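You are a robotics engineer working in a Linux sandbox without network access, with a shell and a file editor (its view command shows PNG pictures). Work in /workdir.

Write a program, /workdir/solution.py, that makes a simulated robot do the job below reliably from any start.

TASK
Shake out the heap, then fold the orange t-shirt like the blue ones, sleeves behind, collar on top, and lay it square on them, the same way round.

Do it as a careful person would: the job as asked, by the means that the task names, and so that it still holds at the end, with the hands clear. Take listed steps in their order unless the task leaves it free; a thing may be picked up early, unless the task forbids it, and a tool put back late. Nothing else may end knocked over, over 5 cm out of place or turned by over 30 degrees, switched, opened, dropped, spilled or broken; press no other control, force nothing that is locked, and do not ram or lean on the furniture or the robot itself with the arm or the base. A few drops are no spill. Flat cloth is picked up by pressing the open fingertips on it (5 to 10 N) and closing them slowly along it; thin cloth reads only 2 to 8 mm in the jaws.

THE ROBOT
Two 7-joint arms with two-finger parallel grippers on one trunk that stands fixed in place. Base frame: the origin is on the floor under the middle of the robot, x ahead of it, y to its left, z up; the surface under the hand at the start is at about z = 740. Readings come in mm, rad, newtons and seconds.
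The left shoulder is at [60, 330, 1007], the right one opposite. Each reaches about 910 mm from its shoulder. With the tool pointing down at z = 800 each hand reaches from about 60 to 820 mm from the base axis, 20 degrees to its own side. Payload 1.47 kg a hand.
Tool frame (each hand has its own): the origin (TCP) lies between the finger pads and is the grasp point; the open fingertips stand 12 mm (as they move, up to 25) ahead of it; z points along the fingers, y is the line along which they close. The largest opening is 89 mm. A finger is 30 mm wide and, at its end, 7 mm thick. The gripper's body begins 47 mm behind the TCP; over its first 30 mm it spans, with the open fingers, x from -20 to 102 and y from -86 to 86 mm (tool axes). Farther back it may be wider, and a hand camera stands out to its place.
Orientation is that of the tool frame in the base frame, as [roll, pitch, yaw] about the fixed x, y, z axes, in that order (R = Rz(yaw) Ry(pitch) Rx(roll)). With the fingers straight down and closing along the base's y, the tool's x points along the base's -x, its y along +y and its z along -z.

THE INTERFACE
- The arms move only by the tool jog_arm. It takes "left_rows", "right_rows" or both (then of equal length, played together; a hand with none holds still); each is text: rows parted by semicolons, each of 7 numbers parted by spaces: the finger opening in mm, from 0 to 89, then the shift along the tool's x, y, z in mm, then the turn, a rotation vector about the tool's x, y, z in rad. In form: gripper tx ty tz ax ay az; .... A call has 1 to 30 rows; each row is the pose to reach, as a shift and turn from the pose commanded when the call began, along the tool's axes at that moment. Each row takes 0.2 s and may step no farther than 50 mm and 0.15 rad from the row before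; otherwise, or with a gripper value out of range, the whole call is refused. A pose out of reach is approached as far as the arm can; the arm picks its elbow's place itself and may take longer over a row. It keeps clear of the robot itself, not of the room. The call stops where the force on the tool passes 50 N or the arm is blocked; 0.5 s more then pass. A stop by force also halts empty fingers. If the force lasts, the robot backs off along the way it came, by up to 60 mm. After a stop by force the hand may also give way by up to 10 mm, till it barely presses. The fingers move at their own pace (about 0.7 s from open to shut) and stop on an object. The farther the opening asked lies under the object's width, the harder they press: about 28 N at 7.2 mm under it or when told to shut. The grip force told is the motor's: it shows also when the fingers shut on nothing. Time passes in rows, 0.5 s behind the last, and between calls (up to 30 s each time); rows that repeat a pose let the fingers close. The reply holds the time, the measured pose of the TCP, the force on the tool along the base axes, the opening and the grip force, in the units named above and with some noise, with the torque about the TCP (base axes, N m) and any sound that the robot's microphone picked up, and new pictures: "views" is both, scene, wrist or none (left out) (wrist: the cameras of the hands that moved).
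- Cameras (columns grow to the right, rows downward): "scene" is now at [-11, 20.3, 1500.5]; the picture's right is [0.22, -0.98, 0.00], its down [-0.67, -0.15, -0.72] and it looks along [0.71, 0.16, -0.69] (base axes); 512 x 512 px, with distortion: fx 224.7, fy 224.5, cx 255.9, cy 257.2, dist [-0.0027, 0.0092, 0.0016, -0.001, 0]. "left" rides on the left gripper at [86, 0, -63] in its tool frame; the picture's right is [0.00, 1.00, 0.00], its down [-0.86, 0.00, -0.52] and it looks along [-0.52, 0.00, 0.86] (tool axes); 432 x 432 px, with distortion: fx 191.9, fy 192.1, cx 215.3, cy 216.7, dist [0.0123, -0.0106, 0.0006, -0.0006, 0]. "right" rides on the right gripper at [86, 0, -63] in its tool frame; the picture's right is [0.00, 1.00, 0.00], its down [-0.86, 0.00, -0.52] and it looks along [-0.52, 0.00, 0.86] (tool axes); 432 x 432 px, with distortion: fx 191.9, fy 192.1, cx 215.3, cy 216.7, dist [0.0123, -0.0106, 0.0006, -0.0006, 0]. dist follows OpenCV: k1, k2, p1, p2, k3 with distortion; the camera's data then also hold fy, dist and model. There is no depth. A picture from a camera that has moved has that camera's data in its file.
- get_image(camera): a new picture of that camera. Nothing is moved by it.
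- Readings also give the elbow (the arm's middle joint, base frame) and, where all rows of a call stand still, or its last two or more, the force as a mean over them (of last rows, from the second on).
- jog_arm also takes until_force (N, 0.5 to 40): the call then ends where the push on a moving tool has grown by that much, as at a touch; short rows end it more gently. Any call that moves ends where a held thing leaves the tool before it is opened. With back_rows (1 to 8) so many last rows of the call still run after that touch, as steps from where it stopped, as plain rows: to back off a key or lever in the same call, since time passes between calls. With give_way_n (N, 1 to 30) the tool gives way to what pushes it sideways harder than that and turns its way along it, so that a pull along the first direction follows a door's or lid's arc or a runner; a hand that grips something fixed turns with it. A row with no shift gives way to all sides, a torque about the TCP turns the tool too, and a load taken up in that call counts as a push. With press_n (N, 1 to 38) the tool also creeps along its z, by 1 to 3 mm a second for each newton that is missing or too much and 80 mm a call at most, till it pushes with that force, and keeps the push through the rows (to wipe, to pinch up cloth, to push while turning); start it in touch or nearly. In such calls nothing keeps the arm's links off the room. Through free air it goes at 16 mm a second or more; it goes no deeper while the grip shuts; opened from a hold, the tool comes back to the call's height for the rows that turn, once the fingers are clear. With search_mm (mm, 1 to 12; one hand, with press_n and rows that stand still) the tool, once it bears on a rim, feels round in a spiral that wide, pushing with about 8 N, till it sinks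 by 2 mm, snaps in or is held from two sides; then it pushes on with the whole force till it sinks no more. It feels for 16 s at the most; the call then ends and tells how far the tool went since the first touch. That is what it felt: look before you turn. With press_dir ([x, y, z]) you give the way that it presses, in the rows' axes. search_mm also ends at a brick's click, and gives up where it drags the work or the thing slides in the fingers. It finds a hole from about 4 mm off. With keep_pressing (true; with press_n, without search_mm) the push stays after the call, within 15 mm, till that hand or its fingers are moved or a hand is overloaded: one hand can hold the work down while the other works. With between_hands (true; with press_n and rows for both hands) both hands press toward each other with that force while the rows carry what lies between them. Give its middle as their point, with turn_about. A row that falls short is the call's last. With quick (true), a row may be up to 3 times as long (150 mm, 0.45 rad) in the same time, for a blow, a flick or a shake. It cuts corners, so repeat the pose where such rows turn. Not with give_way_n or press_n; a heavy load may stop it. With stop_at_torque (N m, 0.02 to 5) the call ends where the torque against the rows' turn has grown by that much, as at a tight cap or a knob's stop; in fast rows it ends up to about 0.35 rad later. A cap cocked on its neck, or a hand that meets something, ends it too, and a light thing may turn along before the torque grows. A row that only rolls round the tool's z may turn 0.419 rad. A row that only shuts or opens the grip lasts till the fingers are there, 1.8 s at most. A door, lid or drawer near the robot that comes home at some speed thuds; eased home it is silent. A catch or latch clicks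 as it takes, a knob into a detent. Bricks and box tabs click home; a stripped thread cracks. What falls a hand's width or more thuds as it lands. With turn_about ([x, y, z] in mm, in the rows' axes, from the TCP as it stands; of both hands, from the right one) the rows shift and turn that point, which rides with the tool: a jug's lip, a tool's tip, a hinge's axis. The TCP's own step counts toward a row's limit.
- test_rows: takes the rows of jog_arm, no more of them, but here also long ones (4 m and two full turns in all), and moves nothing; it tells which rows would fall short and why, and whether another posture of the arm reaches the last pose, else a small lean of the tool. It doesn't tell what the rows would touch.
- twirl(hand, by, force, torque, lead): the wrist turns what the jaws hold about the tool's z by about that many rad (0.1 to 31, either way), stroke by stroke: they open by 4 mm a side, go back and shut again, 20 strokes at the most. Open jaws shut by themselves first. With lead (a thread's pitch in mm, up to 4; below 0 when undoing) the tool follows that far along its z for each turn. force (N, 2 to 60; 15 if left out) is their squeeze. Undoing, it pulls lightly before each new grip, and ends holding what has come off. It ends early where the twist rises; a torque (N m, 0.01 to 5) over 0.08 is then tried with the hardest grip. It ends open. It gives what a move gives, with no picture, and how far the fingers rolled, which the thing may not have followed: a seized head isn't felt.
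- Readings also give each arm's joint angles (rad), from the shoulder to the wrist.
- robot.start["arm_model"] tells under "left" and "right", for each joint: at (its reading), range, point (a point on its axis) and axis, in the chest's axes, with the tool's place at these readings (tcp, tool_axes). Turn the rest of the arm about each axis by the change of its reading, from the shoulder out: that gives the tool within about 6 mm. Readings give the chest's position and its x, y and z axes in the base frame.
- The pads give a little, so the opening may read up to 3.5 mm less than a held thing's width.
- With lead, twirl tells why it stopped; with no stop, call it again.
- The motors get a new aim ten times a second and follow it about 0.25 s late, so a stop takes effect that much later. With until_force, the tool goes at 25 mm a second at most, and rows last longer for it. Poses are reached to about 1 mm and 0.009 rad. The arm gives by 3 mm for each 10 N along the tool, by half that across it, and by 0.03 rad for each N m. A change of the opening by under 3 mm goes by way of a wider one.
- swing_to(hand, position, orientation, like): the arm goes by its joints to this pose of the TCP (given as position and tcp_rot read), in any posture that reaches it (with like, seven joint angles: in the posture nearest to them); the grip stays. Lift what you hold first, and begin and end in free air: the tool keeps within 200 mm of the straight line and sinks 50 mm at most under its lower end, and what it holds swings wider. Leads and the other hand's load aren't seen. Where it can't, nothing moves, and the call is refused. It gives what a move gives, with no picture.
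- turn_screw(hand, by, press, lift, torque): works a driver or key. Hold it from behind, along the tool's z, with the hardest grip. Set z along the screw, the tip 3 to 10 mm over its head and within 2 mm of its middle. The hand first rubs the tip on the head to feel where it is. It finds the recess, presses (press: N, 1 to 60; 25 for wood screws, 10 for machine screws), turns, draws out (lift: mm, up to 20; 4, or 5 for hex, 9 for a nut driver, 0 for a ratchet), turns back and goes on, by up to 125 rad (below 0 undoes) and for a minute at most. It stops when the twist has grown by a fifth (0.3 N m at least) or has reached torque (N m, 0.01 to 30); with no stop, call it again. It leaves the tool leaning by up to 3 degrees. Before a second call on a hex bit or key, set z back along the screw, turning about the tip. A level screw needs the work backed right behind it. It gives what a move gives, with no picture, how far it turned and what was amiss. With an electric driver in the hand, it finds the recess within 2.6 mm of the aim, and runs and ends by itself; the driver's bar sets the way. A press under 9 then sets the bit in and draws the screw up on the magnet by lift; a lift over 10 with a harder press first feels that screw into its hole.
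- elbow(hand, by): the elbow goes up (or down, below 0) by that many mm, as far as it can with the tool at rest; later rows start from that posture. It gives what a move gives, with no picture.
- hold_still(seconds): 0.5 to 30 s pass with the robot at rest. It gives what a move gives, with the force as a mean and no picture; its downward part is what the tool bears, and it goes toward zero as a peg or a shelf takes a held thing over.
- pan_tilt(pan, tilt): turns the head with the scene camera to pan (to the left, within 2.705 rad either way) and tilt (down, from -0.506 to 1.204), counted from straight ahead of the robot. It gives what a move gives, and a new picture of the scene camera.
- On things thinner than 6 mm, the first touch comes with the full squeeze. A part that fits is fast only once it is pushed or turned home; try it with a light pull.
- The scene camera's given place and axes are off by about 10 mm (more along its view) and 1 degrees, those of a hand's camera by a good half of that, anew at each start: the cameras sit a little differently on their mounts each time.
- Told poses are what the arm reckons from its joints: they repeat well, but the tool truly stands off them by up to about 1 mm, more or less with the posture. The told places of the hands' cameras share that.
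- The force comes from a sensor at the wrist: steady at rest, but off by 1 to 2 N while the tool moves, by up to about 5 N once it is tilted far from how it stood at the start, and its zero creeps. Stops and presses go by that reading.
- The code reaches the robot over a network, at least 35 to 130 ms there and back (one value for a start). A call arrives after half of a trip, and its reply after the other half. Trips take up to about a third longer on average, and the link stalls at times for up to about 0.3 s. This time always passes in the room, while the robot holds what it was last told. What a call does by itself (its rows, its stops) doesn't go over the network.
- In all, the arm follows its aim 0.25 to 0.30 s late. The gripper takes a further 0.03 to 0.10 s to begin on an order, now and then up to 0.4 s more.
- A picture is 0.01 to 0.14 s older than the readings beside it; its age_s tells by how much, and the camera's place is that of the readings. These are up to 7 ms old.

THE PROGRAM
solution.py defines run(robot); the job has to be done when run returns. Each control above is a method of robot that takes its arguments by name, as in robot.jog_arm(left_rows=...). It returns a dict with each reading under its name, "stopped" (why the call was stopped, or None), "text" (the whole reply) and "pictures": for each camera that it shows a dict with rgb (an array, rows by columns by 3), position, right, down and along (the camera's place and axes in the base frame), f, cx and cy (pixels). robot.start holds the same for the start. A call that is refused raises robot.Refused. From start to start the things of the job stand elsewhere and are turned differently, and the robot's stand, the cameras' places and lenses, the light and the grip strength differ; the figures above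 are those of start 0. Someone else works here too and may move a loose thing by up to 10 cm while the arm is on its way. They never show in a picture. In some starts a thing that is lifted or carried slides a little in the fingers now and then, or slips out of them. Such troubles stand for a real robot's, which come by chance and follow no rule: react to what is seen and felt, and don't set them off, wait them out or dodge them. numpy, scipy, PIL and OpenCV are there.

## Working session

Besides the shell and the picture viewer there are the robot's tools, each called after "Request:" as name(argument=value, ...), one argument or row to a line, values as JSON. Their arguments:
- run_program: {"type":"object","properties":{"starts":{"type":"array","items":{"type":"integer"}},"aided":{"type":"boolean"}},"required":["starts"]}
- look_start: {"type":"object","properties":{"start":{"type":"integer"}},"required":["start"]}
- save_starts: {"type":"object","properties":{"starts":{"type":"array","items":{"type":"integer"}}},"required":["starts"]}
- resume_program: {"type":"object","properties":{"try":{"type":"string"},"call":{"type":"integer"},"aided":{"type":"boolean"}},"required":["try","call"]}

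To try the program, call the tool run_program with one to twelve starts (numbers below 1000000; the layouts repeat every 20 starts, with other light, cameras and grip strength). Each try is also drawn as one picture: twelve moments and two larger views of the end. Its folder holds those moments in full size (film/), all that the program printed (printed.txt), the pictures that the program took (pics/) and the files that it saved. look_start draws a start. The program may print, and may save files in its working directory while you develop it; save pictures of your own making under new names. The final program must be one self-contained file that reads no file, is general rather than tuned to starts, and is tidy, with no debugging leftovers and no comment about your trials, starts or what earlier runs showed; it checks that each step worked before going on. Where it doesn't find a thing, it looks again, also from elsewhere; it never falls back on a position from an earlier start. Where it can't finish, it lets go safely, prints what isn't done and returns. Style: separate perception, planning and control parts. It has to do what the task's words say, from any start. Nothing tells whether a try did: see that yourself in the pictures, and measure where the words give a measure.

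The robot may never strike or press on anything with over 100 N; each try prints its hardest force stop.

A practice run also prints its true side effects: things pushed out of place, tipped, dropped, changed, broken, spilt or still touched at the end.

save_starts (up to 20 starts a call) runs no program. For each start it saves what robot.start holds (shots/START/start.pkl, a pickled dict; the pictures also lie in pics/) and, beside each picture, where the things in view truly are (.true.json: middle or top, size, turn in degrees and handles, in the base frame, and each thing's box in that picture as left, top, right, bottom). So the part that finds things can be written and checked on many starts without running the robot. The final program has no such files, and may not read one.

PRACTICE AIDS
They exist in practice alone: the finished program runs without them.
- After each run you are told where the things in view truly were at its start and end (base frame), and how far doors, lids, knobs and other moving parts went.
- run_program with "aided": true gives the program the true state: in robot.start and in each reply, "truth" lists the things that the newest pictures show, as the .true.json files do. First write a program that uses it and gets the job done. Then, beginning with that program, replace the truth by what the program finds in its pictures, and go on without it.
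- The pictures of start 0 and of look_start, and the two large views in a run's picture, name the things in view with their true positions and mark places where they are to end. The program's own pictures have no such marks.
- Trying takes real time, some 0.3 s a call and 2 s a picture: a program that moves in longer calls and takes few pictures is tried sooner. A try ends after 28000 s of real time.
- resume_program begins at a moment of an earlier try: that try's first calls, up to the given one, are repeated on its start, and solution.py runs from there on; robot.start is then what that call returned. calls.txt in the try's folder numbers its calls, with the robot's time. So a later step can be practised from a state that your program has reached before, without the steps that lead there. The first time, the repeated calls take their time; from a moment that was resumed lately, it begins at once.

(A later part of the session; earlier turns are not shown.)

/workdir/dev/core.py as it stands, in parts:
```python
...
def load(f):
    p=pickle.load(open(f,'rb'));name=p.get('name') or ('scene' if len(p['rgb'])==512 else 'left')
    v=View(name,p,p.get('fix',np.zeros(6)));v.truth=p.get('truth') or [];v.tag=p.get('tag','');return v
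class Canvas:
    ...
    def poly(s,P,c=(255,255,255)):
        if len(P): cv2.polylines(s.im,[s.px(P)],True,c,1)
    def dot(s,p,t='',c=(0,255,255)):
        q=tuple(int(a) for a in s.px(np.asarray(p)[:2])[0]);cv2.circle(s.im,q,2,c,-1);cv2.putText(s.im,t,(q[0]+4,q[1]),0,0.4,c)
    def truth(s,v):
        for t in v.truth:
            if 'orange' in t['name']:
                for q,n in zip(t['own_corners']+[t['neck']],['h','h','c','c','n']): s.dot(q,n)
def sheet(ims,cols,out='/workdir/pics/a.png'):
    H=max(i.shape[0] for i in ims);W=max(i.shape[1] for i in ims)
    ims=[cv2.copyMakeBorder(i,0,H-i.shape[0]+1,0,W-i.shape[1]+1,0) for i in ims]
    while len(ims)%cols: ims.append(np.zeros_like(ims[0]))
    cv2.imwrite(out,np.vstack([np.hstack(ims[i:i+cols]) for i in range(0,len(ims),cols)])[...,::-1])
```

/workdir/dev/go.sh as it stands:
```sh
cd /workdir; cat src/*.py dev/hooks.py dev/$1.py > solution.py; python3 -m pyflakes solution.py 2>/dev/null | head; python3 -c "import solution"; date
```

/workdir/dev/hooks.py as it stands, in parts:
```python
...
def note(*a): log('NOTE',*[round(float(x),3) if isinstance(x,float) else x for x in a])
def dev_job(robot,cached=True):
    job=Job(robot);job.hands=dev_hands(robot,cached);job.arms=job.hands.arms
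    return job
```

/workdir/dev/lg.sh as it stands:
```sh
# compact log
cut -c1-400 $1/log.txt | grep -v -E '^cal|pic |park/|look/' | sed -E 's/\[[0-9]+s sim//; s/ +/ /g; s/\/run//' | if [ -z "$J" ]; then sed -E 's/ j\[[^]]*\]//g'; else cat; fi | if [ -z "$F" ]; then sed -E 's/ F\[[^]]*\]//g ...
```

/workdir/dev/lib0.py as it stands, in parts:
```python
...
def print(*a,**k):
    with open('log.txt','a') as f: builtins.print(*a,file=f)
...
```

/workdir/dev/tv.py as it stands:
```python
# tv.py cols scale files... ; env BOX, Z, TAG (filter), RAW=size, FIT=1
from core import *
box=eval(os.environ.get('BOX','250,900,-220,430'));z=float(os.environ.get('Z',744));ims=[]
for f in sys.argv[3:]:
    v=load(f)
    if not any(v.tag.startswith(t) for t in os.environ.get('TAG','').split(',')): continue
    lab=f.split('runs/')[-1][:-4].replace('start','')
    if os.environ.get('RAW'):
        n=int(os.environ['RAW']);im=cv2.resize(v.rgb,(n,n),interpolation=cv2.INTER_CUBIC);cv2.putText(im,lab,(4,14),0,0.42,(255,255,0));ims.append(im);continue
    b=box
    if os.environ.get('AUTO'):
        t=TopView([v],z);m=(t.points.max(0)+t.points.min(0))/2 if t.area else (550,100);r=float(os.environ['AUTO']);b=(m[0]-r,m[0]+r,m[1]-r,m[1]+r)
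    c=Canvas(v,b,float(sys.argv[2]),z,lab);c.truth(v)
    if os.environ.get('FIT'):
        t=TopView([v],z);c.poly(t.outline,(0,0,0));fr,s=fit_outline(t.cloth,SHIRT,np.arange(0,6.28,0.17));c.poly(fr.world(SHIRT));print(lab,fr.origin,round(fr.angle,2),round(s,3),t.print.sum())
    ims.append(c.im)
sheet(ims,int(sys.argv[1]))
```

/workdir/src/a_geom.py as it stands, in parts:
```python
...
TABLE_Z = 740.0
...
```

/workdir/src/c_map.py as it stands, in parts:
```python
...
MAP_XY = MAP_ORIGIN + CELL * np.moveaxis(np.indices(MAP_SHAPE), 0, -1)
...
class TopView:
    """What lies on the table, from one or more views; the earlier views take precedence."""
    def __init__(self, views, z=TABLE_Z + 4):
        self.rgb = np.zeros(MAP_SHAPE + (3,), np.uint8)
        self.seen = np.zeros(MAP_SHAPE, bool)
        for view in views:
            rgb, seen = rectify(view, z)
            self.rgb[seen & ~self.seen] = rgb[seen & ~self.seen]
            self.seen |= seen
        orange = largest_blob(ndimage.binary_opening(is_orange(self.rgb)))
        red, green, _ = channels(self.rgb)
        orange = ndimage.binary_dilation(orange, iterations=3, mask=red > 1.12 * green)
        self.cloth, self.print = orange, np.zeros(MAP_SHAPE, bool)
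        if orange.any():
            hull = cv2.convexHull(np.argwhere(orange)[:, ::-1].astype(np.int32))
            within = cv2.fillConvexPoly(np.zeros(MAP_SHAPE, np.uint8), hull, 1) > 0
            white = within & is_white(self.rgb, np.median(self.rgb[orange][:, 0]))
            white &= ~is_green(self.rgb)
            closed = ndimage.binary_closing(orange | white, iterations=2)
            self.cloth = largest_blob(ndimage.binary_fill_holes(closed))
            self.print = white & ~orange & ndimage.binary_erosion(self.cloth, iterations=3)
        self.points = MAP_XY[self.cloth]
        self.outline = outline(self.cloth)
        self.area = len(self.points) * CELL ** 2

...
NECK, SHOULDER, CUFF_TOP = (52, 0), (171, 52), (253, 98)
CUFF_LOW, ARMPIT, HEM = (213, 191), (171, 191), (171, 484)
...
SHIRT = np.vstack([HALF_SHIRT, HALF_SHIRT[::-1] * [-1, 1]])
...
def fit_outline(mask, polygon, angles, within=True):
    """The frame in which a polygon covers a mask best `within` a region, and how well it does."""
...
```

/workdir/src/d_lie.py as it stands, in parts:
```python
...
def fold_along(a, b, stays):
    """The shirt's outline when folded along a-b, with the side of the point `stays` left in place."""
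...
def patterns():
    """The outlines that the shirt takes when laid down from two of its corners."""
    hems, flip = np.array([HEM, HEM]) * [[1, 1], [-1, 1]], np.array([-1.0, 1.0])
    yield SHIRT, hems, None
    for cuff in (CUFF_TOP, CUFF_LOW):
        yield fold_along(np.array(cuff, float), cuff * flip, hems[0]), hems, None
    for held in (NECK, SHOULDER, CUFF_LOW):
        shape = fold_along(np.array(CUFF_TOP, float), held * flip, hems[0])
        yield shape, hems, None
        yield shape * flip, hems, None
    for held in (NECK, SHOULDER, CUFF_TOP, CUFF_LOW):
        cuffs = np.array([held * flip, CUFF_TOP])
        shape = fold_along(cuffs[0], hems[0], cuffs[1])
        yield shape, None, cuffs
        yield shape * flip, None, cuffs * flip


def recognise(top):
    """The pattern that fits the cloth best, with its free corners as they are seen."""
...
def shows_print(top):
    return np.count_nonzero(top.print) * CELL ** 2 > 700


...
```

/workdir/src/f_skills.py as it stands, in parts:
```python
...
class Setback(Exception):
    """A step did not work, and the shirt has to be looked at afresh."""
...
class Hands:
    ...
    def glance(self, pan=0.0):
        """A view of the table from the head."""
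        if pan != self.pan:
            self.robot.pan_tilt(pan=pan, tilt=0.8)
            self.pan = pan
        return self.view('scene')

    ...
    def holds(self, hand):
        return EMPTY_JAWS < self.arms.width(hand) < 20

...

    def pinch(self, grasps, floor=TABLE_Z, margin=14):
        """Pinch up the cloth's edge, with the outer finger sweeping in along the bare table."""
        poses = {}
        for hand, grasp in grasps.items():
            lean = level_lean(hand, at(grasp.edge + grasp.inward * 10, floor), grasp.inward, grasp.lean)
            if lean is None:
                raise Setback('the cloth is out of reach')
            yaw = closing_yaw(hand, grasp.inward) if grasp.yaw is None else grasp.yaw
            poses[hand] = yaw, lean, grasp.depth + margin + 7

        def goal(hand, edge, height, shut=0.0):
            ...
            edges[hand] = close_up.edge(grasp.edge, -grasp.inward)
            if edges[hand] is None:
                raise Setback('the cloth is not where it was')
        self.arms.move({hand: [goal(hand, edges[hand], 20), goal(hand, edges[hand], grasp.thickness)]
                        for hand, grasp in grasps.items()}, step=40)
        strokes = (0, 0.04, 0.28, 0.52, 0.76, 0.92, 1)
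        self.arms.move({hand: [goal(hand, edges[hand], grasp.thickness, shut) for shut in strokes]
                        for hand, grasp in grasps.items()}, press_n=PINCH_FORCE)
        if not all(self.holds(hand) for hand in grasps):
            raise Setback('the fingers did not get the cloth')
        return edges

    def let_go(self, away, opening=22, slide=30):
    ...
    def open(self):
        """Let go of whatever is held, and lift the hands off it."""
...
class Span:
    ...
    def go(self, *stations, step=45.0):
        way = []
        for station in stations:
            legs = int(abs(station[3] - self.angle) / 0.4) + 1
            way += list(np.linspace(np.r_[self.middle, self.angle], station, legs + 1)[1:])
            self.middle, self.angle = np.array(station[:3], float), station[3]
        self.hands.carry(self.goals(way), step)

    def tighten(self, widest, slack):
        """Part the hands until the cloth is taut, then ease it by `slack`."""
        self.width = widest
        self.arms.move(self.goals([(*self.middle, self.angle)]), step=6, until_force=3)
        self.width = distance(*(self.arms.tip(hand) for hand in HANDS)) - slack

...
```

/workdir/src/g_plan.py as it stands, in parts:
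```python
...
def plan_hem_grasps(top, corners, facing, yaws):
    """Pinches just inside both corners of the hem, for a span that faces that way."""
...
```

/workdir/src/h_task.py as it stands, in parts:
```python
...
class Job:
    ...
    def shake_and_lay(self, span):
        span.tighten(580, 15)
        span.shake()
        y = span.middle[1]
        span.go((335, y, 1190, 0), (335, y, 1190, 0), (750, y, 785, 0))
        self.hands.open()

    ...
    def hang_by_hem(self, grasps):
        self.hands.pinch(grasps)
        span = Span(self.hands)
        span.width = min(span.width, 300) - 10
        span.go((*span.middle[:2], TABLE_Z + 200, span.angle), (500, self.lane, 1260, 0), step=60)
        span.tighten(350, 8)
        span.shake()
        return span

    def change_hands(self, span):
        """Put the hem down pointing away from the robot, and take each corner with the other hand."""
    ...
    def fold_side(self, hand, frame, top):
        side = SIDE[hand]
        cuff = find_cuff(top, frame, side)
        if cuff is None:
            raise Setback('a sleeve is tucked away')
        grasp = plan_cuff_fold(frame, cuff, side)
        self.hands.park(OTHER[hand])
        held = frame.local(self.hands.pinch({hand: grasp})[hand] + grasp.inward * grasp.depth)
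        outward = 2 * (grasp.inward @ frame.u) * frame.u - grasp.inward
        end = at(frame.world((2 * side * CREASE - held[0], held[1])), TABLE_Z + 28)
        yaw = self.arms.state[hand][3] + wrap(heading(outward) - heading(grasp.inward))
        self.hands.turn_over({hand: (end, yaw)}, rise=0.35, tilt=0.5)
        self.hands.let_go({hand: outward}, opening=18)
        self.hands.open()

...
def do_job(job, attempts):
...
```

View /workdir/pics/a.png

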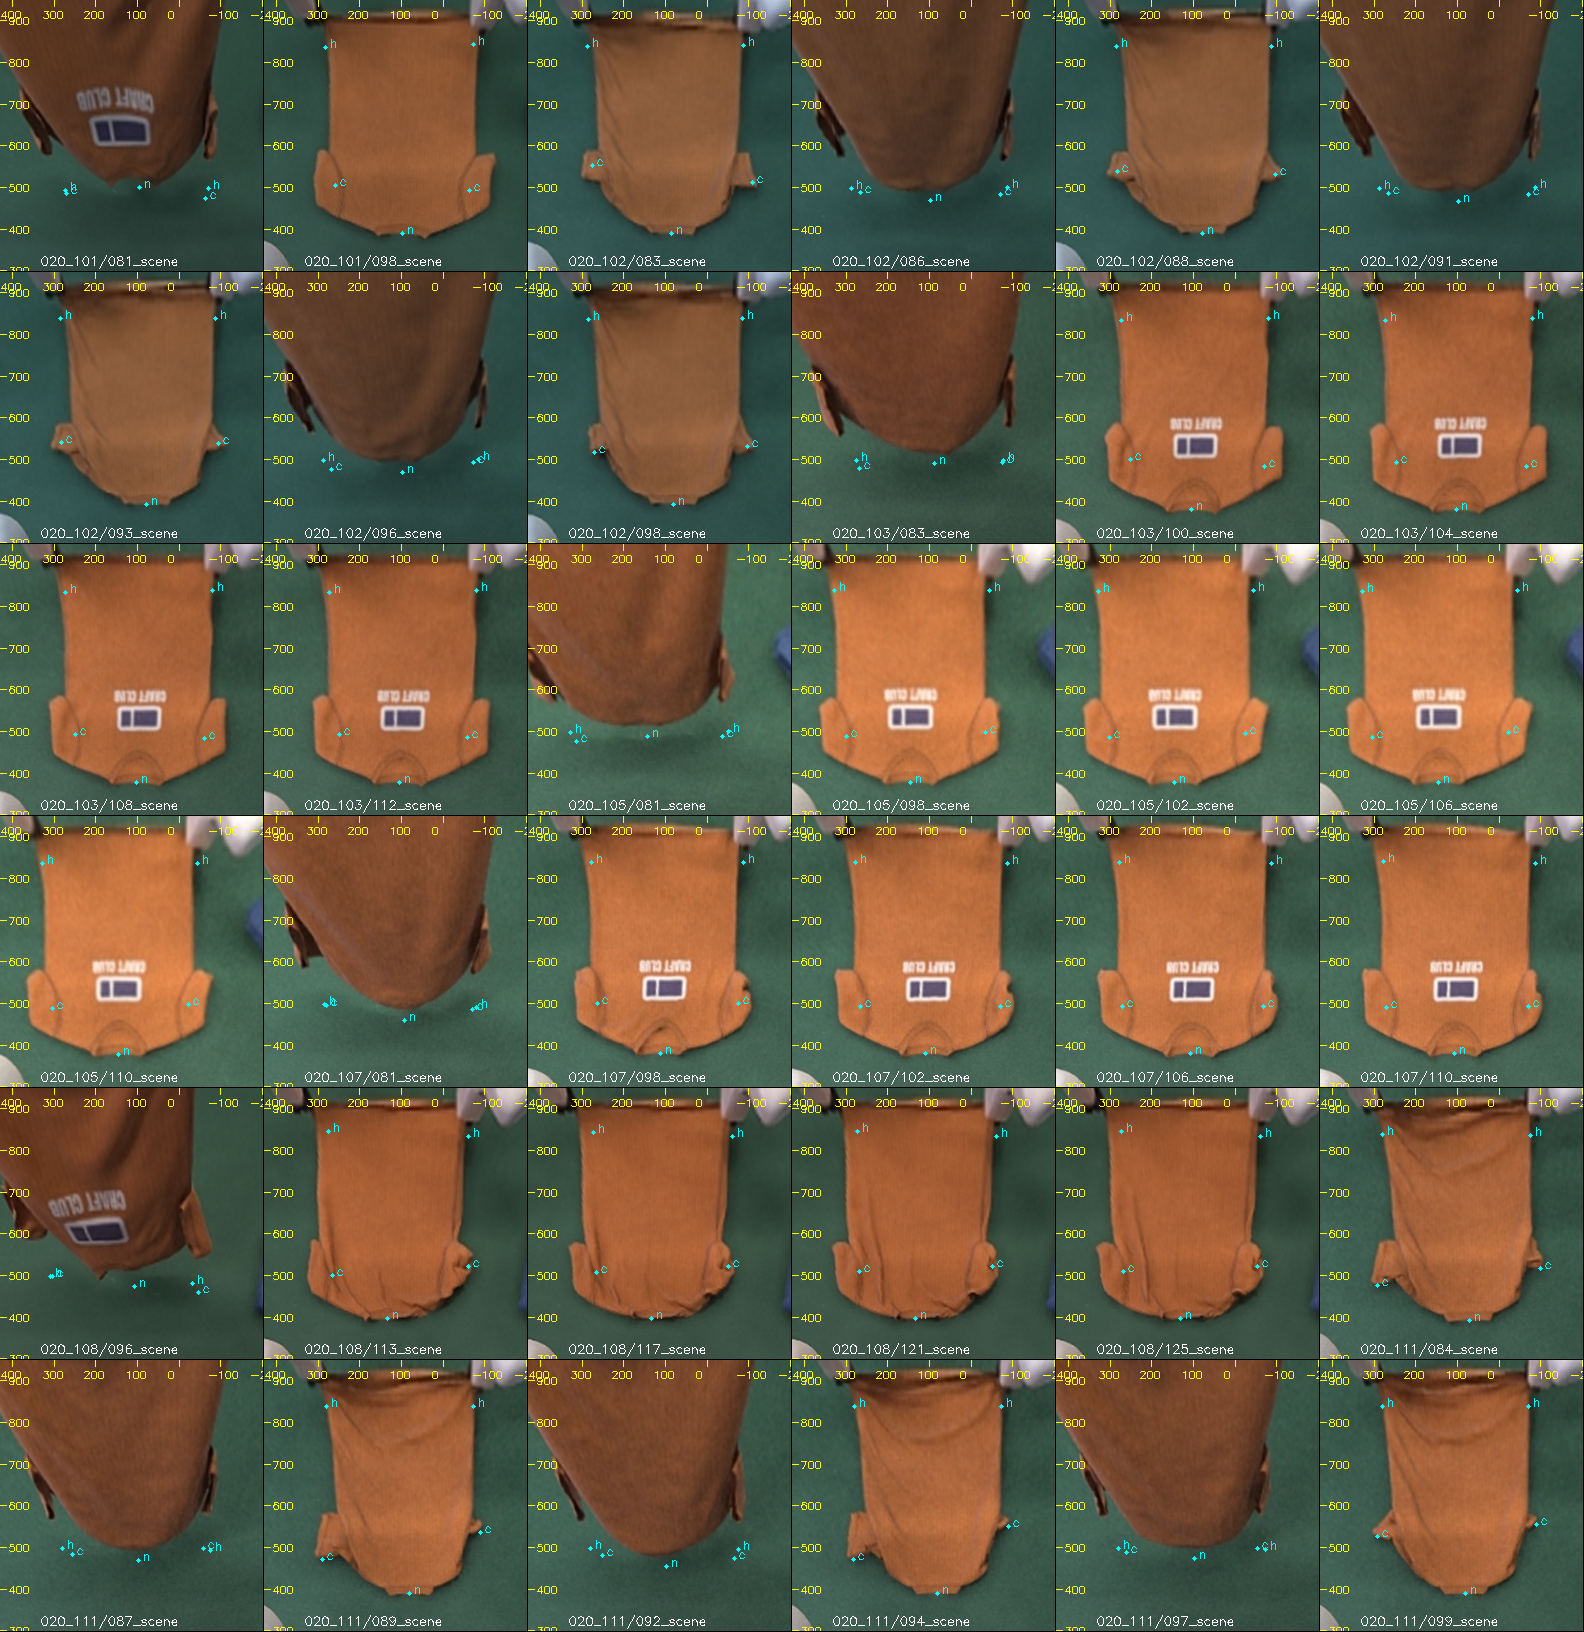

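```bash
cd /workdir; for s in 100 106 110 109; do echo == $s; F=1 sh dev/lg.sh runs/020_start$s | tail -8 | head -7; done; echo; F=1 sh dev/lg.sh runs/020_start102 | sed -n 4,50p | cut -c1-200; cd dev; TAG=look BOX=280,900,-220,460 python3 tv.py 6 2.55 $(for d in ../runs/020_start*; do grep 'pic left look/survey' $d/log.txt | awk -v d=$d '{printf "%s/%03d_left.pkl\n",d,$1}' | tail -n +2; done)
```

```text
== 100
28 30.8] shake_and_trail/shake_out_heap/spread l:[499, 410, 939] w2.3 F[-0.1, -0.3, 0.4]
29 32.5] open/shake_out_heap/spread l:[498, 410, 938] w40.5 F[0.0, -0.3, 0.4] r:[399, -400, 1051] w39.6 F[-0.1, -0.2, 0.0]
32 35.3] pinch_trailing_end/shake_out_heap/spread l:[437, 1, 928] w60.5 F[0.5, -0.7, 0.1]
34 36.6] pinch/pinch_trailing_end/shake_out_heap l:[459, 21, 799] w43.2 F[-0.1, -0.8, 0.2]
36 38.1] pinch/pinch_trailing_end/shake_out_heap l:[459, 18, 745] w43.7 F[-0.2, 0.3, 5.1]
37 40.5] pinch/pinch_trailing_end/shake_out_heap l:[461, 38, 746] w0.0 F[0.2, -1.6, 5.5]
NOTE SETBACK the fingers did not get the cloth
== 106
66 101.8] go/shake_and_lay/shake_by_cuffs l:[751, 406, 788] w4.0 F[0.1, -0.9, 1.0] r:[751, -125, 788] w2.9 F[0.5, 1.2, 0.6]
67 104.4] open/shake_and_lay/shake_by_cuffs l:[750, 406, 900] w40.0 F[0.1, 0.0, 0.1] r:[751, -126, 900] w39.6 F[0.3, 0.1, 0.1]
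NOTE lie Lie(score=np.float64(0.8746601848594364), hems=[array([483.7, 23. ]), array([514. , 353.3])], cuffs=None) 117920.0
73 114.4] pinch/hang_by_hem/lay_face_down l:[511, 338, 801] w39.1 F[-0.2, -0.1, 0.4] r:[483, 37, 802] w39.6 F[0.3, -0.1, 0.0]
76 115.9] pinch/hang_by_hem/lay_face_down l:[508, 338, 744] w39.1 F[-0.4, 0.3, 0.6] r:[466, 38, 745] w39.6 F[0.1, -0.1, -0.1]
77 117.9] pinch/hang_by_hem/lay_face_down l:[528, 337, 743] w2.4 F[-2.1, 0.4, 7.8] r:[486, 38, 741] w0.0 F[-1.4, -0.2, 5.9]
NOTE SETBACK the fingers did not get the cloth
== 110
67 106.0] go/shake_and_lay/shake_by_cuffs l:[750, 300, 786] w2.3 F[0.1, -0.9, 1.2] r:[753, -16, 789] w2.0 F[-0.8, 1.5, 1.0]
68 108.8] open/shake_and_lay/shake_by_cuffs l:[749, 300, 899] w39.6 F[0.2, 0.4, 0.2] r:[752, -18, 901] w39.9 F[-0.4, -0.1, 0.0]
NOTE lie Lie(score=np.float64(0.8751707805811094), hems=[array([350.6, 22. ]), array([399. , 348.5])], cuffs=None) 155308.0
74 119.4] pinch/hang_by_hem/lay_face_down l:[394, 335, 801] w39.6 F[0.2, 0.2, 0.1] r:[355, 41, 799] w38.9 F[0.2, 0.0, 0.8]
77 121.0] pinch/hang_by_hem/lay_face_down l:[378, 337, 744] w39.6 F[0.1, 0.2, 0.0] r:[351, 43, 744] w39.3 F[0.2, -0.4, 2.7]
78 123.1] pinch/hang_by_hem/lay_face_down l:[398, 334, 741] w0.3 F[-1.3, 0.9, 6.5] r:[363, 38, 744] w5.0 F[-2.5, -0.3, 8.5]
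NOTE SETBACK the fingers did not get the cloth
== 109
NOTE lie Lie(score=0, hems=None, cuffs=None) 31924.0
22 14.4] pinch/shake_out_heap/spread l:[592, -2, 798] w42.8 F[-0.6, -0.1, 0.1]
24 15.7] pinch/shake_out_heap/spread l:[591, -1, 745] w42.8 F[-0.2, 0.5, 1.3]
25 17.6] pinch/shake_out_heap/spread l:[576, 11, 744] w3.7 F[1.1, -1.2, 5.6]
26 20.1] shake_and_trail/shake_out_heap/spread l:[498, 1, 1367] w3.1 F[1.1, -0.2, 0.0]
27 22.2] shake_and_trail/shake_out_heap/spread l:[492, 1, 1364] w0.0 F[-0.2, -1.1, 1.3] stopped in row 8 (left hand): the held thing left the tool; the commanded pose is now the measured one
NOTE SETBACK the cloth slipped out of the fingers

11 8.5] calibrate/dev_hands/dev_job l:[521, 349, 1060] w88.9 F[-0.8, -0.5, -0.5] r:[521, -351, 1061] w88.9 F[-0.1, -1.1, -0.6]
14 9.9] calibrate/dev_hands/dev_job l:[521, 350, 1060] w88.9 F[-0.4, -0.5, -0.3] r:[520, -351, 1060] w88.9 F[0.0, -1.0, -0.6]
NOTE lie Lie(score=0, hems=None, cuffs=None) 31660.0
22 16.9] pinch/shake_out_heap/spread l:[482, 196, 801] w43.7 F[-0.2, 0.0, 0.2]
24 18.2] pinch/shake_out_heap/spread l:[482, 195, 746] w43.7 F[0.0, 0.3, 0.2]
25 20.2] pinch/shake_out_heap/spread l:[485, 174, 744] w2.0 F[-0.2, 2.2, 7.3]
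26 22.6] shake_and_trail/shake_out_heap/spread l:[497, -1, 1367] w2.0 F[-0.2, -1.2, -1.1]
27 25.8] shake_and_trail/shake_out_heap/spread l:[497, -2, 1368] w2.0 F[-0.7, -0.7, -0.8]
28 29.2] shake_and_trail/shake_out_heap/spread l:[497, 409, 939] w2.0 F[0.1, 0.3, 0.1]
29 30.8] open/shake_out_heap/spread l:[497, 408, 938] w40.2 F[-0.1, 0.1, 0.0] r:[400, -400, 1050] w40.2 F[-0.1, 0.0, 0.3]
32 34.2] pinch_trailing_end/shake_out_heap/spread l:[416, -14, 928] w60.1 F[-0.4, -0.1, 0.0]
34 35.3] pinch/pinch_trailing_end/shake_out_heap l:[443, 3, 798] w42.9 F[-0.1, -0.5, 0.7]
36 36.5] pinch/pinch_trailing_end/shake_out_heap l:[443, 4, 743] w42.9 F[-0.1, 0.4, 0.6]
37 38.4] pinch/pinch_trailing_end/shake_out_heap l:[451, 22, 742] w2.0 F[-0.3, -1.3, 6.4]
38 41.6] shake_and_trail/shake_out_heap/spread l:[500, 1, 1366] w2.0 F[-1.0, -0.5, -0.6]
39 44.9] shake_and_trail/shake_out_heap/spread l:[499, 2, 1367] w2.0 F[-0.7, -0.3, -1.1]
40 48.2] shake_and_trail/shake_out_heap/spread l:[499, 363, 987] w2.0 F[0.3, 0.1, -0.4]
42 50.0] pinch_trailing_end/shake_out_heap/spread r:[547, 5, 928] w60.1 F[0.0, -0.4, -0.6]
44 51.1] pinch/pinch_trailing_end/shake_out_heap r:[593, 24, 803] w43.3 F[0.4, 1.1, 1.8]
46 52.4] pinch/pinch_trailing_end/shake_out_heap r:[595, 17, 745] w43.3 F[-0.2, 0.1, 0.4]
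47 54.4] pinch/pinch_trailing_end/shake_out_heap r:[588, 36, 742] w2.0 F[0.4, -1.1, 6.1]
48 56.7] go/shake_out_heap/spread l:[468, 331, 1148] w2.0 F[-0.2, 0.1, -0.5] r:[468, -49, 1147] w2.0 F[-0.3, 0.5, 0.0]
49 61.4] tighten/shake_and_lay/shake_out_heap l:[469, 432, 1148] w2.0 F[0.3, -0.8, -0.2] r:[468, -149, 1148] w2.0 F[0.3, 1.9, 0.1]
50 63.4] go/shake/shake_and_lay l:[468, 424, 1148] w2.0 F[0.2, -0.7, -0.5] r:[468, -142, 1147] w2.0 F[0.3, 1.2, -0.5]
51 68.3] go/shake_and_lay/shake_out_heap l:[749, 425, 784] w2.0 F[-0.3, -0.6, 0.1] r:[748, -143, 783] w2.0 F[0.4, 0.7, -0.2]
52 71.2] open/shake_and_lay/shake_out_heap l:[749, 425, 899] w40.2 F[0.1, 0.1, 0.1] r:[748, -143, 897] w40.2 F[0.2, 0.4, 0.1]
NOTE lie Lie(score=np.float64(0.8984207322933018), hems=None, cuffs=[array([ 773. , -148.2]), array([468.5, 269. ])]) 119088.0
58 81.1] pinch/shake_by_cuffs/spread l:[468, 271, 798] w43.3 F[0.3, 0.3, 0.1] r:[775, -146, 801] w43.3 F[0.2, 0.2, -0.6]
61 83.4] pinch/shake_by_cuffs/spread l:[465, 272, 743] w43.3 F[0.4, 0.2, 0.1] r:[774, -144, 745] w43.3 F[0.0, 0.2, -0.1]
62 85.4] pinch/shake_by_cuffs/spread l:[484, 259, 742] w2.3 F[-1.5, 1.9, 8.4] r:[767, -127, 744] w2.3 F[0.6, -1.7, 6.3]
63 88.4] go/shake_by_cuffs/spread l:[468, 345, 1188] w2.3 F[-0.5, -0.2, -0.4] r:[467, -64, 1186] w2.3 F[-0.3, 0.0, 0.1]
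64 92.1] tighten/shake_and_lay/shake_by_cuffs l:[469, 413, 1189] w2.3 F[0.2, -2.2, -0.4] r:[467, -132, 1186] w2.3 F[-0.2, 2.7, -0.3] stopped in row 14 (left hand): the force on the tool changed by as 
65 94.1] go/shake/shake_and_lay l:[470, 406, 1189] w2.3 F[0.5, -0.8, -0.7] r:[471, -125, 1189] w2.3 F[-0.2, 1.3, -0.7]
66 98.2] go/shake_and_lay/shake_by_cuffs l:[750, 405, 785] w2.3 F[0.4, -1.5, -0.4] r:[750, -125, 786] w2.3 F[0.0, 1.3, -0.3]
67 100.8] open/shake_and_lay/shake_by_cuffs l:[750, 406, 899] w39.8 F[0.0, 0.1, -0.2] r:[751, -126, 900] w40.6 F[-0.1, 0.1, -0.2]
NOTE lie Lie(score=np.float64(0.878170981024504), hems=[array([427.5, -9. ]), array([434.7, 333.3])], cuffs=None) 134068.0
73 110.5] pinch/hang_by_hem/lay_face_down l:[433, 318, 801] w38.2 F[0.0, 0.2, 0.0] r:[428, 5, 801] w39.4 F[0.1, 0.1, 0.2]
76 112.7] pinch/hang_by_hem/lay_face_down l:[433, 318, 743] w38.2 F[0.3, 0.2, 0.1] r:[424, 6, 743] w39.4 F[0.4, 0.2, 0.3]
77 114.7] pinch/hang_by_hem/lay_face_down l:[453, 318, 742] w2.7 F[-2.2, 0.1, 9.1] r:[444, 7, 742] w2.3 F[-1.6, 0.9, 6.3]
78 118.2] go/hang_by_hem/lay_face_down l:[499, 245, 1259] w2.0 F[-0.1, 0.3, -0.4] r:[501, -46, 1255] w2.3 F[0.7, 0.4, -0.7]
79 120.1] tighten/hang_by_hem/lay_face_down l:[499, 274, 1258] w2.0 F[0.2, -2.5, -0.4] r:[500, -74, 1255] w2.3 F[0.1, 2.8, -0.5]
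80 122.3] go/shake/hang_by_hem l:[499, 271, 1259] w2.0 F[0.1, -2.4, 0.0] r:[500, -71, 1255] w2.3 F[-0.2, 1.5, -0.4]
82 127.7] go/lay_face_down/spread l:[839, 270, 798] w2.0 F[-0.4, -2.0, -0.4] r:[840, -71, 795] w2.3 F[0.1, 1.5, -1.1]
NOTE laid [394.6 95.9] -0.005 0.864 1 340.762
84 130.5] go/lay_face_down/spread l:[500, 271, 1257] w2.0 F[0.4, -1.4, -0.6] r:[500, -71, 1256] w2.3 F[0.0, 1.3, -0.1]
85 132.7] go/shake/lay_face_down l:[500, 271, 1256] w2.0 F[0.7, -1.4, -1.7] r:[502, -70, 1251] w2.3 F[0.6, 1.7, -1.6]
87 137.8] go/lay_face_down/spread l:[839, 270, 800] w2.0 F[-0.6, -1.6, -0.2] r:[838, -71, 807] w2.3 F[-0.2, 1.2, -0.5]
```

View /workdir/pics/a.png

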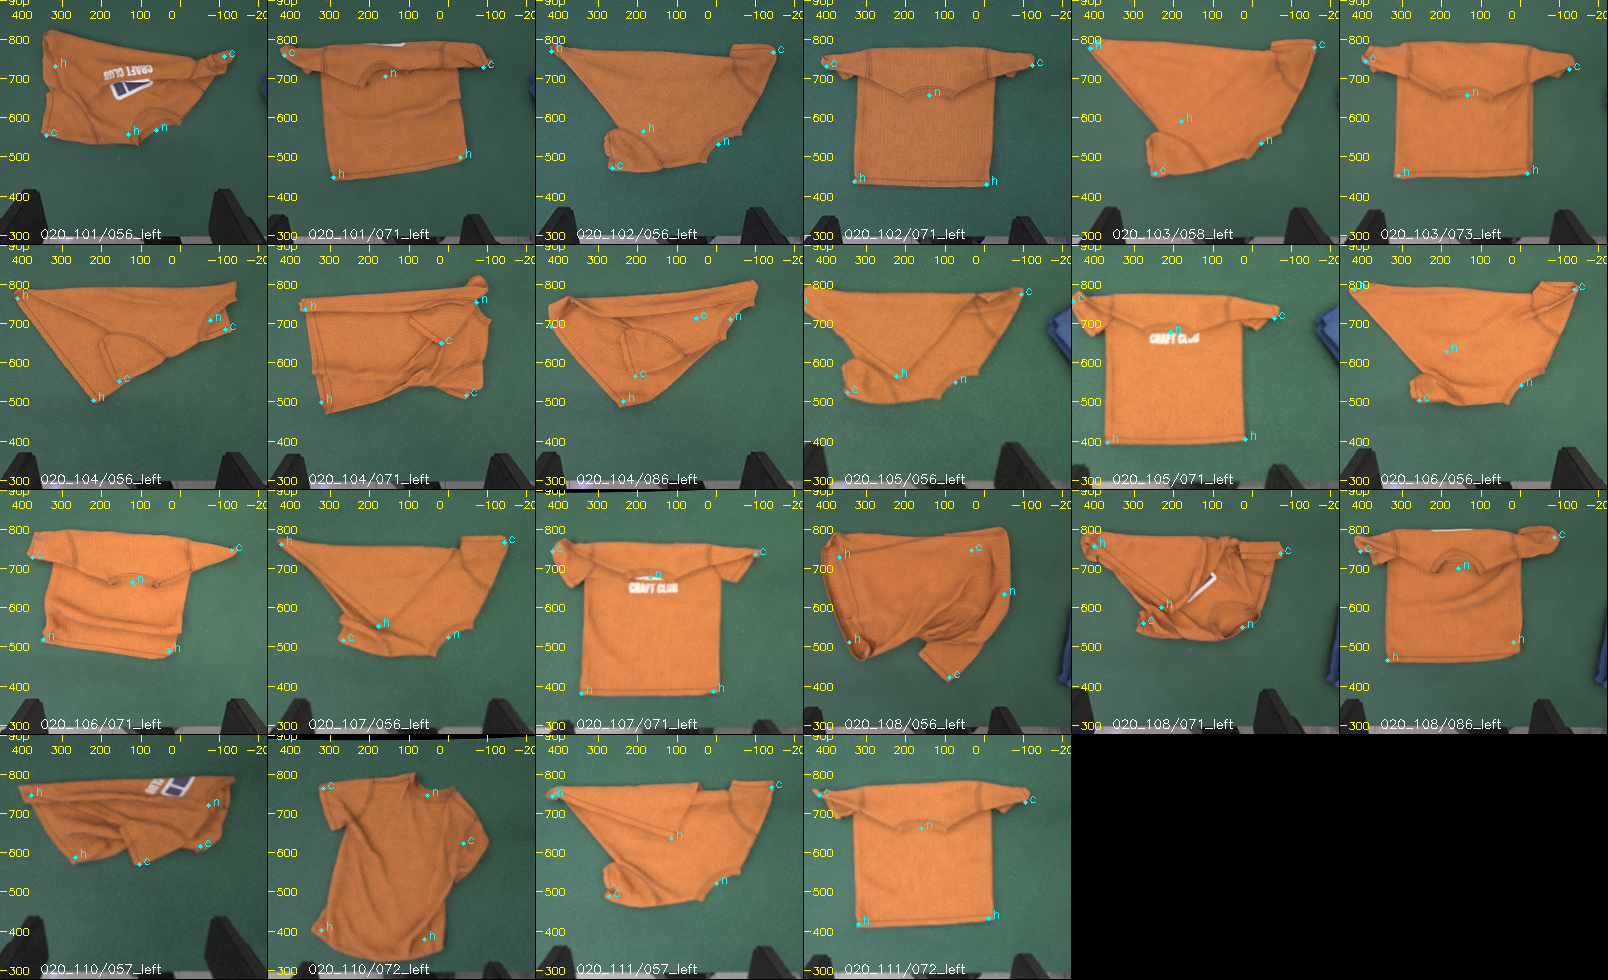

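```bash
cd /workdir/dev; AUTO=150 python3 - <<'E'
from core import *
ims=[]
for f,c in (('100/033_left',(470,40)),('100/035_left',(470,40)),('106/075_right',(490,40)),('110/075_left',(400,335)),('110/076_right',(370,40)),('102/075_right',(440,10))):
    v=load('../runs/020_start'+f+'.pkl');k=Canvas(v,(c[0]-70,c[0]+70,c[1]-70,c[1]+70),0.35,744,f);k.truth(v);k.poly(TopView([v]).outline,(255,255,0));ims.append(k.im)
for f in ('103/083','105/081','107/081','101/081','102/086','108/096'):
    v=load(f'../runs/020_start{f}_scene.pkl');t=TopView([v],890);im=t.rgb.copy();im[t.print]=(255,0,255);ims.append(cv2.resize(im[0:300,270:570][::-1,::-1],(400,400)))
sheet(ims,4)
E
```

```text
(no output)
```

View /workdir/pics/a.png

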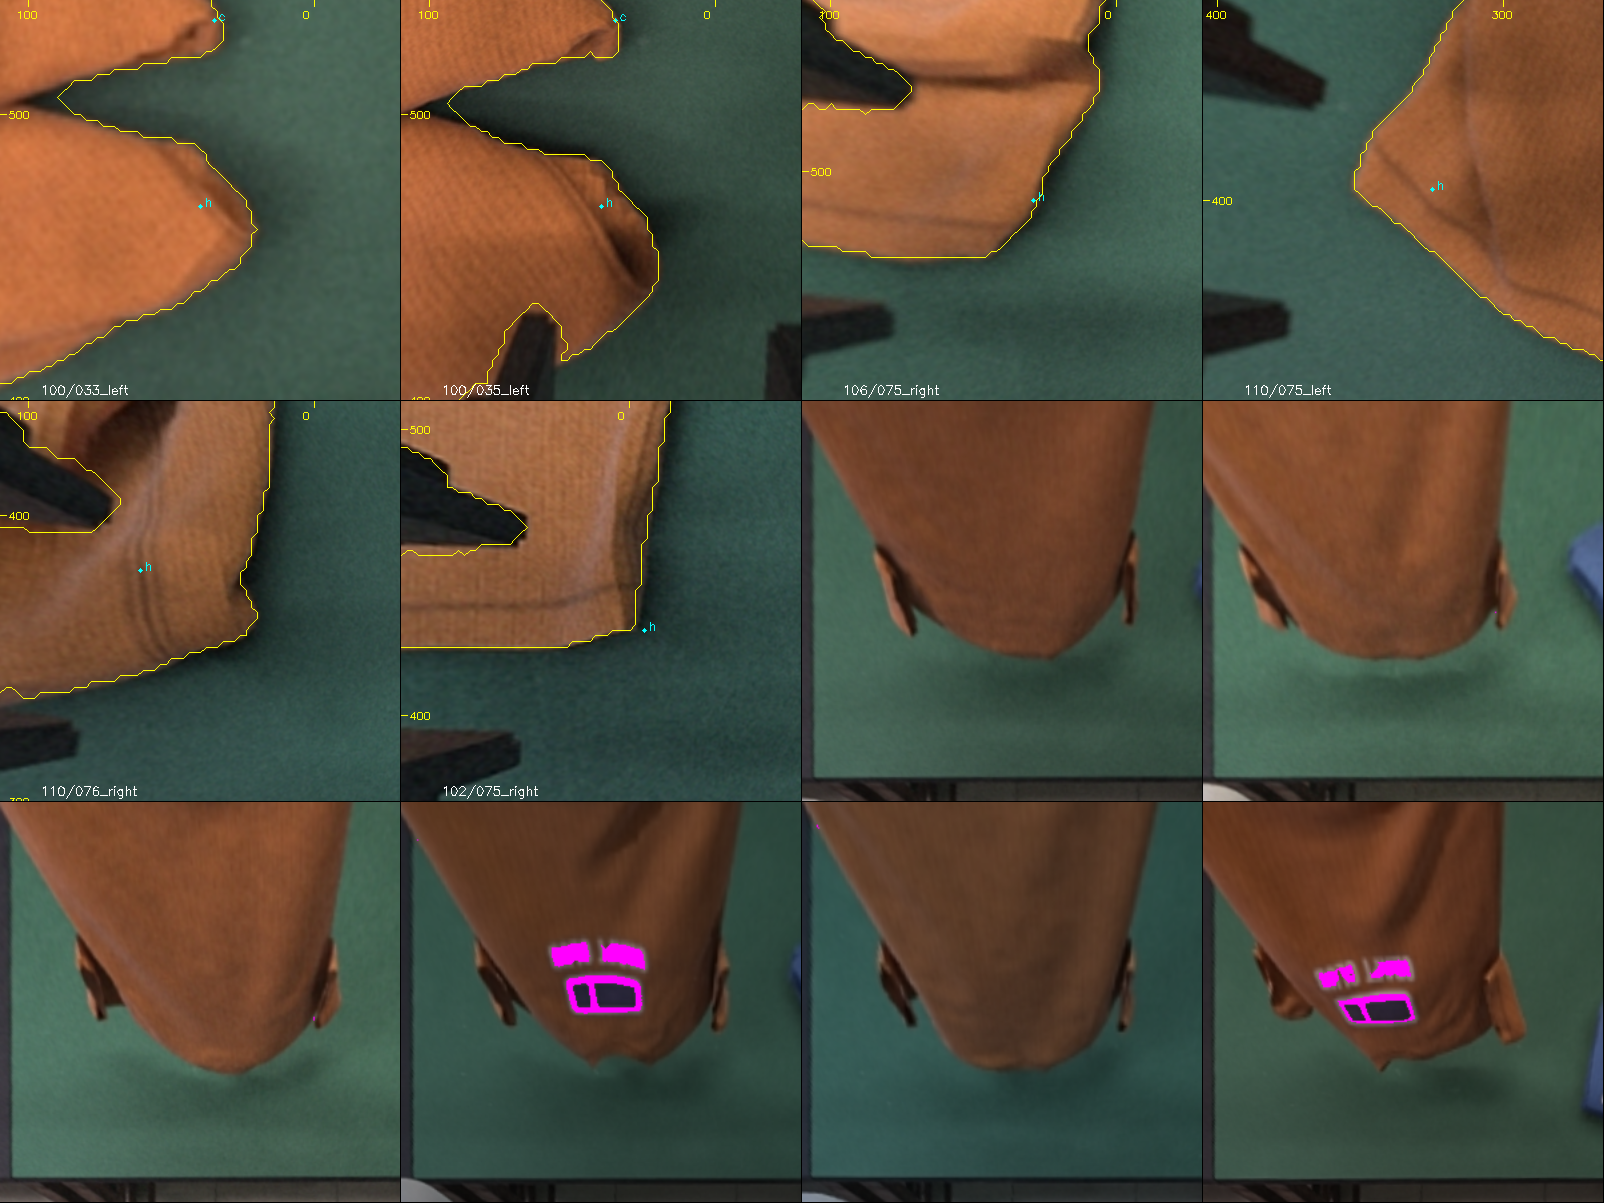

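```bash
cd /workdir; python3 - <<'E'
def sub(p,a,b):
    s=open(p).read();assert a in s,a;open(p,'w').write(s.replace(a,b))
sub('src/c_map.py','''            self.print = white & ~orange & ndimage.binary_erosion(self.cloth, iterations=3)
''','''            self.print = white & ~orange & ndimage.binary_fill_holes(orange)
''')
sub('src/f_skills.py','''    def pinch(self, grasps, floor=TABLE_Z, margin=14):
        """Pinch up the cloth's edge, with the outer finger sweeping in along the bare table."""
''','''    def pinch(self, grasps):
        """Pinch until each hand has cloth, deeper after a miss; returns the points that are held."""
        held = {}
        for deeper in (0, 9, 18):
            grasps = {hand: grasp._replace(depth=grasp.depth + min(deeper, 9))
                      for hand, grasp in grasps.items() if hand not in held}
            for hand, edge in self.pinch_once(grasps).items():
                if self.holds(hand):
                    held[hand] = edge + grasps[hand].inward * grasps[hand].depth
            if all(hand in held for hand in grasps):
                return held
        raise Setback('the fingers did not get the cloth')

    def pinch_once(self, grasps, floor=TABLE_Z, margin=14):
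        """Pinch up the cloth's edge, with the outer finger sweeping in along the bare table."""
''')
sub('src/f_skills.py','''        if not all(self.holds(hand) for hand in grasps):
            raise Setback('the fingers did not get the cloth')
        return edges
''','''        return edges
''')
sub('src/h_task.py','self.hands.pinch({hand: grasp})[hand] + grasp.inward * grasp.depth)','self.hands.pinch({hand: grasp})[hand])')
sub('src/h_task.py','span.go((335, y, 1190, 0), (335, y, 1190, 0), (750, y, 785, 0))','span.go((295, y, 1160, 0), (295, y, 1160, 0), (660, y, 795, 0), (750, y, 780, 0))')
sub('src/h_task.py','span.tighten(350, 8)','span.tighten(365, 38)')
sub('src/d_lie.py','''    for held in (NECK, SHOULDER, CUFF_TOP, CUFF_LOW):
        cuffs = np.array([held * flip, CUFF_TOP])
''','''    for held in (NECK, SHOULDER):
        shape = fold_along(held * flip, hems[0], hems[1])
        yield shape, hems, None
        yield shape * flip, hems * flip, None
    for held in (CUFF_TOP, CUFF_LOW):
        cuffs = np.array([held * flip, CUFF_TOP])
''')
E
cd dev; python3 - <<'E'
from core import *
ims=[]
for f in sorted(glob.glob('../runs/020_start*/*_left.pkl')):
    v=load(f)
    if not v.tag.startswith('look/survey'): continue
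    top=TopView([v]);l=recognise(top)
    if not l.score: continue
    c=Canvas(v,(280,900,-220,460),2.55,744,f[17:24]+f' {l.score:.2f}');c.truth(v)
    for q in l.hems or l.cuffs or []: c.dot(q,'H' if l.hems else 'C',(255,255,255))
    ims.append(c.im)
sheet(ims,6)
for f in ('103/083','105/081','107/081','101/081','102/086','108/096','103/100','102/083'):
    print(f,TopView([load(f'../runs/020_start{f}_scene.pkl')],890).print.sum()*4,TopView([load(f'../runs/020_start{f}_scene.pkl')]).print.sum()*4)
E
```

```text
103/083 0 0
105/081 0 0
107/081 0 0
101/081 6232 10328
102/086 0 0
108/096 4044 6936
103/100 2296 3980
102/083 0 0
```

View /workdir/pics/a.png

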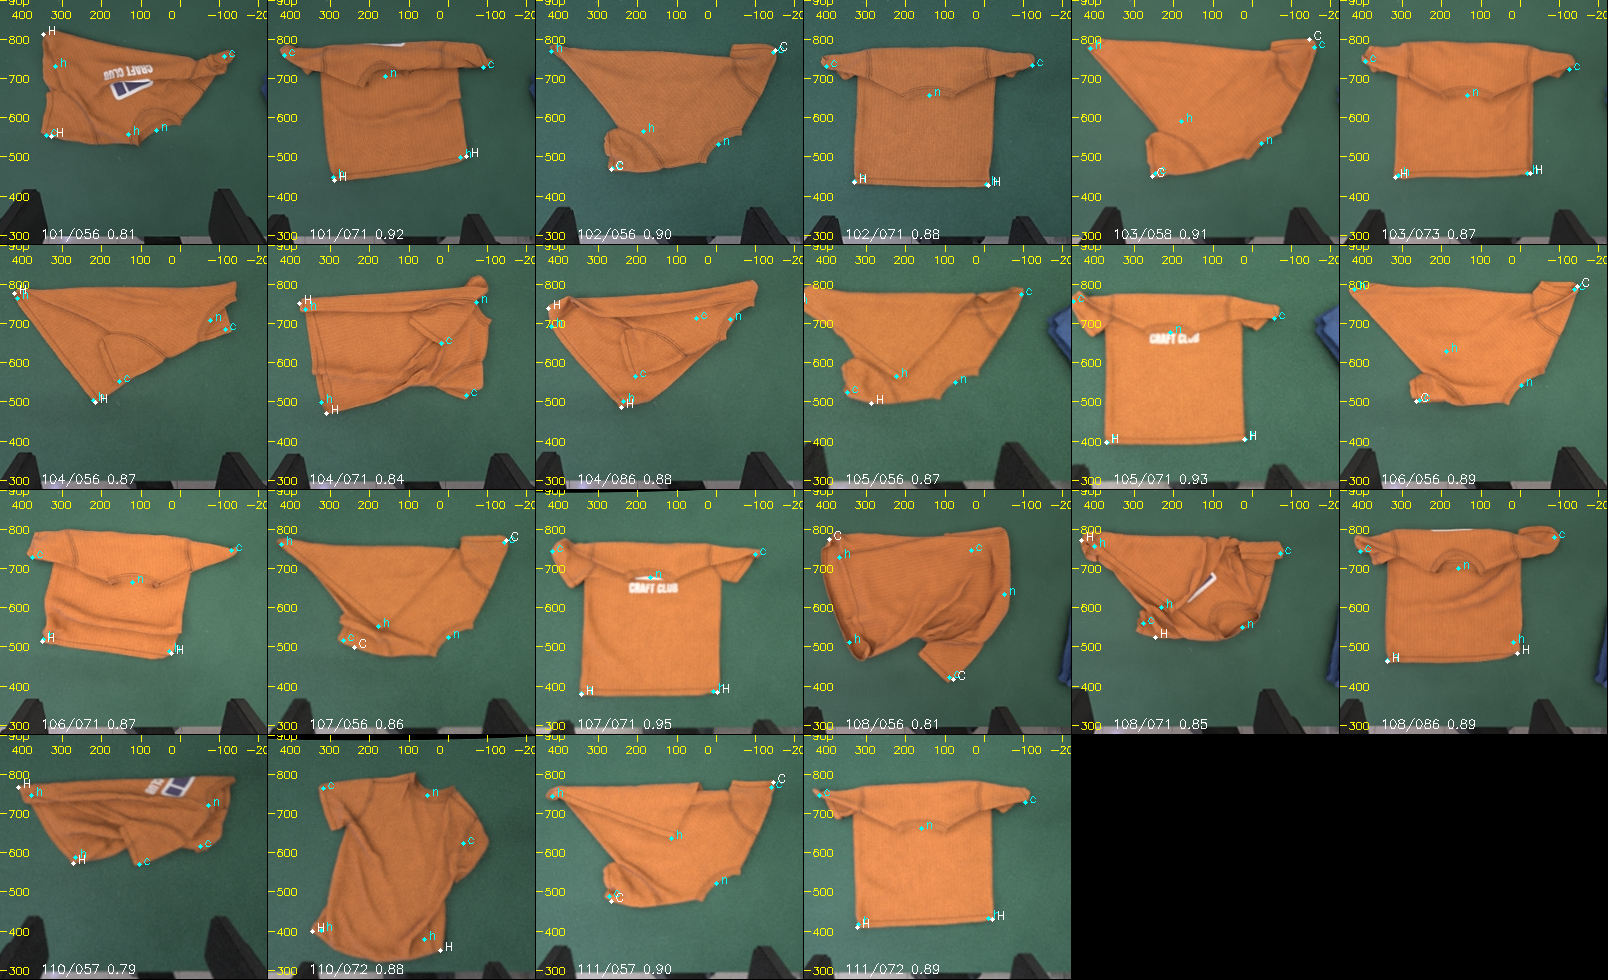

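```bash
cd /workdir; cat > dev/e20.py <<'E'
def lay_face_down(self, top, hems):
    span = self.hang_by_hem(plan_hem_grasps(top, hems, 0, (0.5 * np.pi, -1.5 * np.pi)))
    swapped=shows_print(TopView([self.hands.glance()], TABLE_Z + 150))
    if swapped: span = self.change_hands(span)
    w=span.width;L=self.lane
    std=((350, 1260), (350, 1260), (390, 1200), (770, 830), (840, 800))
    V=[('std',0,std,45),('slack',-18,std,45),('quick',0,std,110),('edge',0,((275,1260),(275,1130),(275,1130),(330,1120),(690,810),(840,790)),45),
       ('flat',0,((330, 1260), (330, 1260), (440, 1190), (840, 880), (840, 800)),45)]
    k=int(self.hands.robot.start['pictures']['scene']['f']*100)%len(V)
    for i in range(len(V)):
        name,dw,way,step=V[(k+i)%len(V)]
        span.width=w+dw
        if step>45:
            span.go(*[(x,L,z,0) for x,z in way[:2]]);span.go(*[(x,L,z,0) for x,z in way[2:]],step=step)
        else: span.go(*[(x,L,z,0) for x,z in way])
        top = TopView([self.hands.glance()])
        frame, score = fit_outline(top.cloth, SHIRT, [0], MAP_XY[..., 0] < 720)
        note('laid',self.hands.robot.n,name,'swapped' if swapped else 'first',i,score,span.width)
        if score<0.7: break
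        span.go((600, L, 1050, 0), (480, L, 1260, 0), step=60)
    raise Setback('end')
Job.lay_face_down=lay_face_down
def run(robot):
    do_job(dev_job(robot),1)
E
sh dev/go.sh e20; python3 dev/fake.py 5;  grep NOTE /tmp/f/log.txt | cut -c1-100
```

```text
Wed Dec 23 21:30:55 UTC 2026
Setback: end.
Not done: the orange t-shirt is not folded on the pile.
NOTE lie Lie(score=0, hems=None, cuffs=None) 22868.0
NOTE lie Lie(score=np.float64(0.9908229124647036), hems=None, cuffs=[array([366.5,  89.5]), array([7
NOTE lie Lie(score=np.float64(0.9919705038918476), hems=[array([364.7,  24.7]), array([365.5, 366.5]
NOTE laid 97 std swapped 0 0.982 256.518
NOTE laid 100 slack swapped 1 0.982 238.518
NOTE laid 104 quick swapped 2 0.982 256.518
NOTE laid 107 edge swapped 3 0.982 256.518
NOTE laid 110 flat swapped 4 0.982 256.518
NOTE SETBACK end
```

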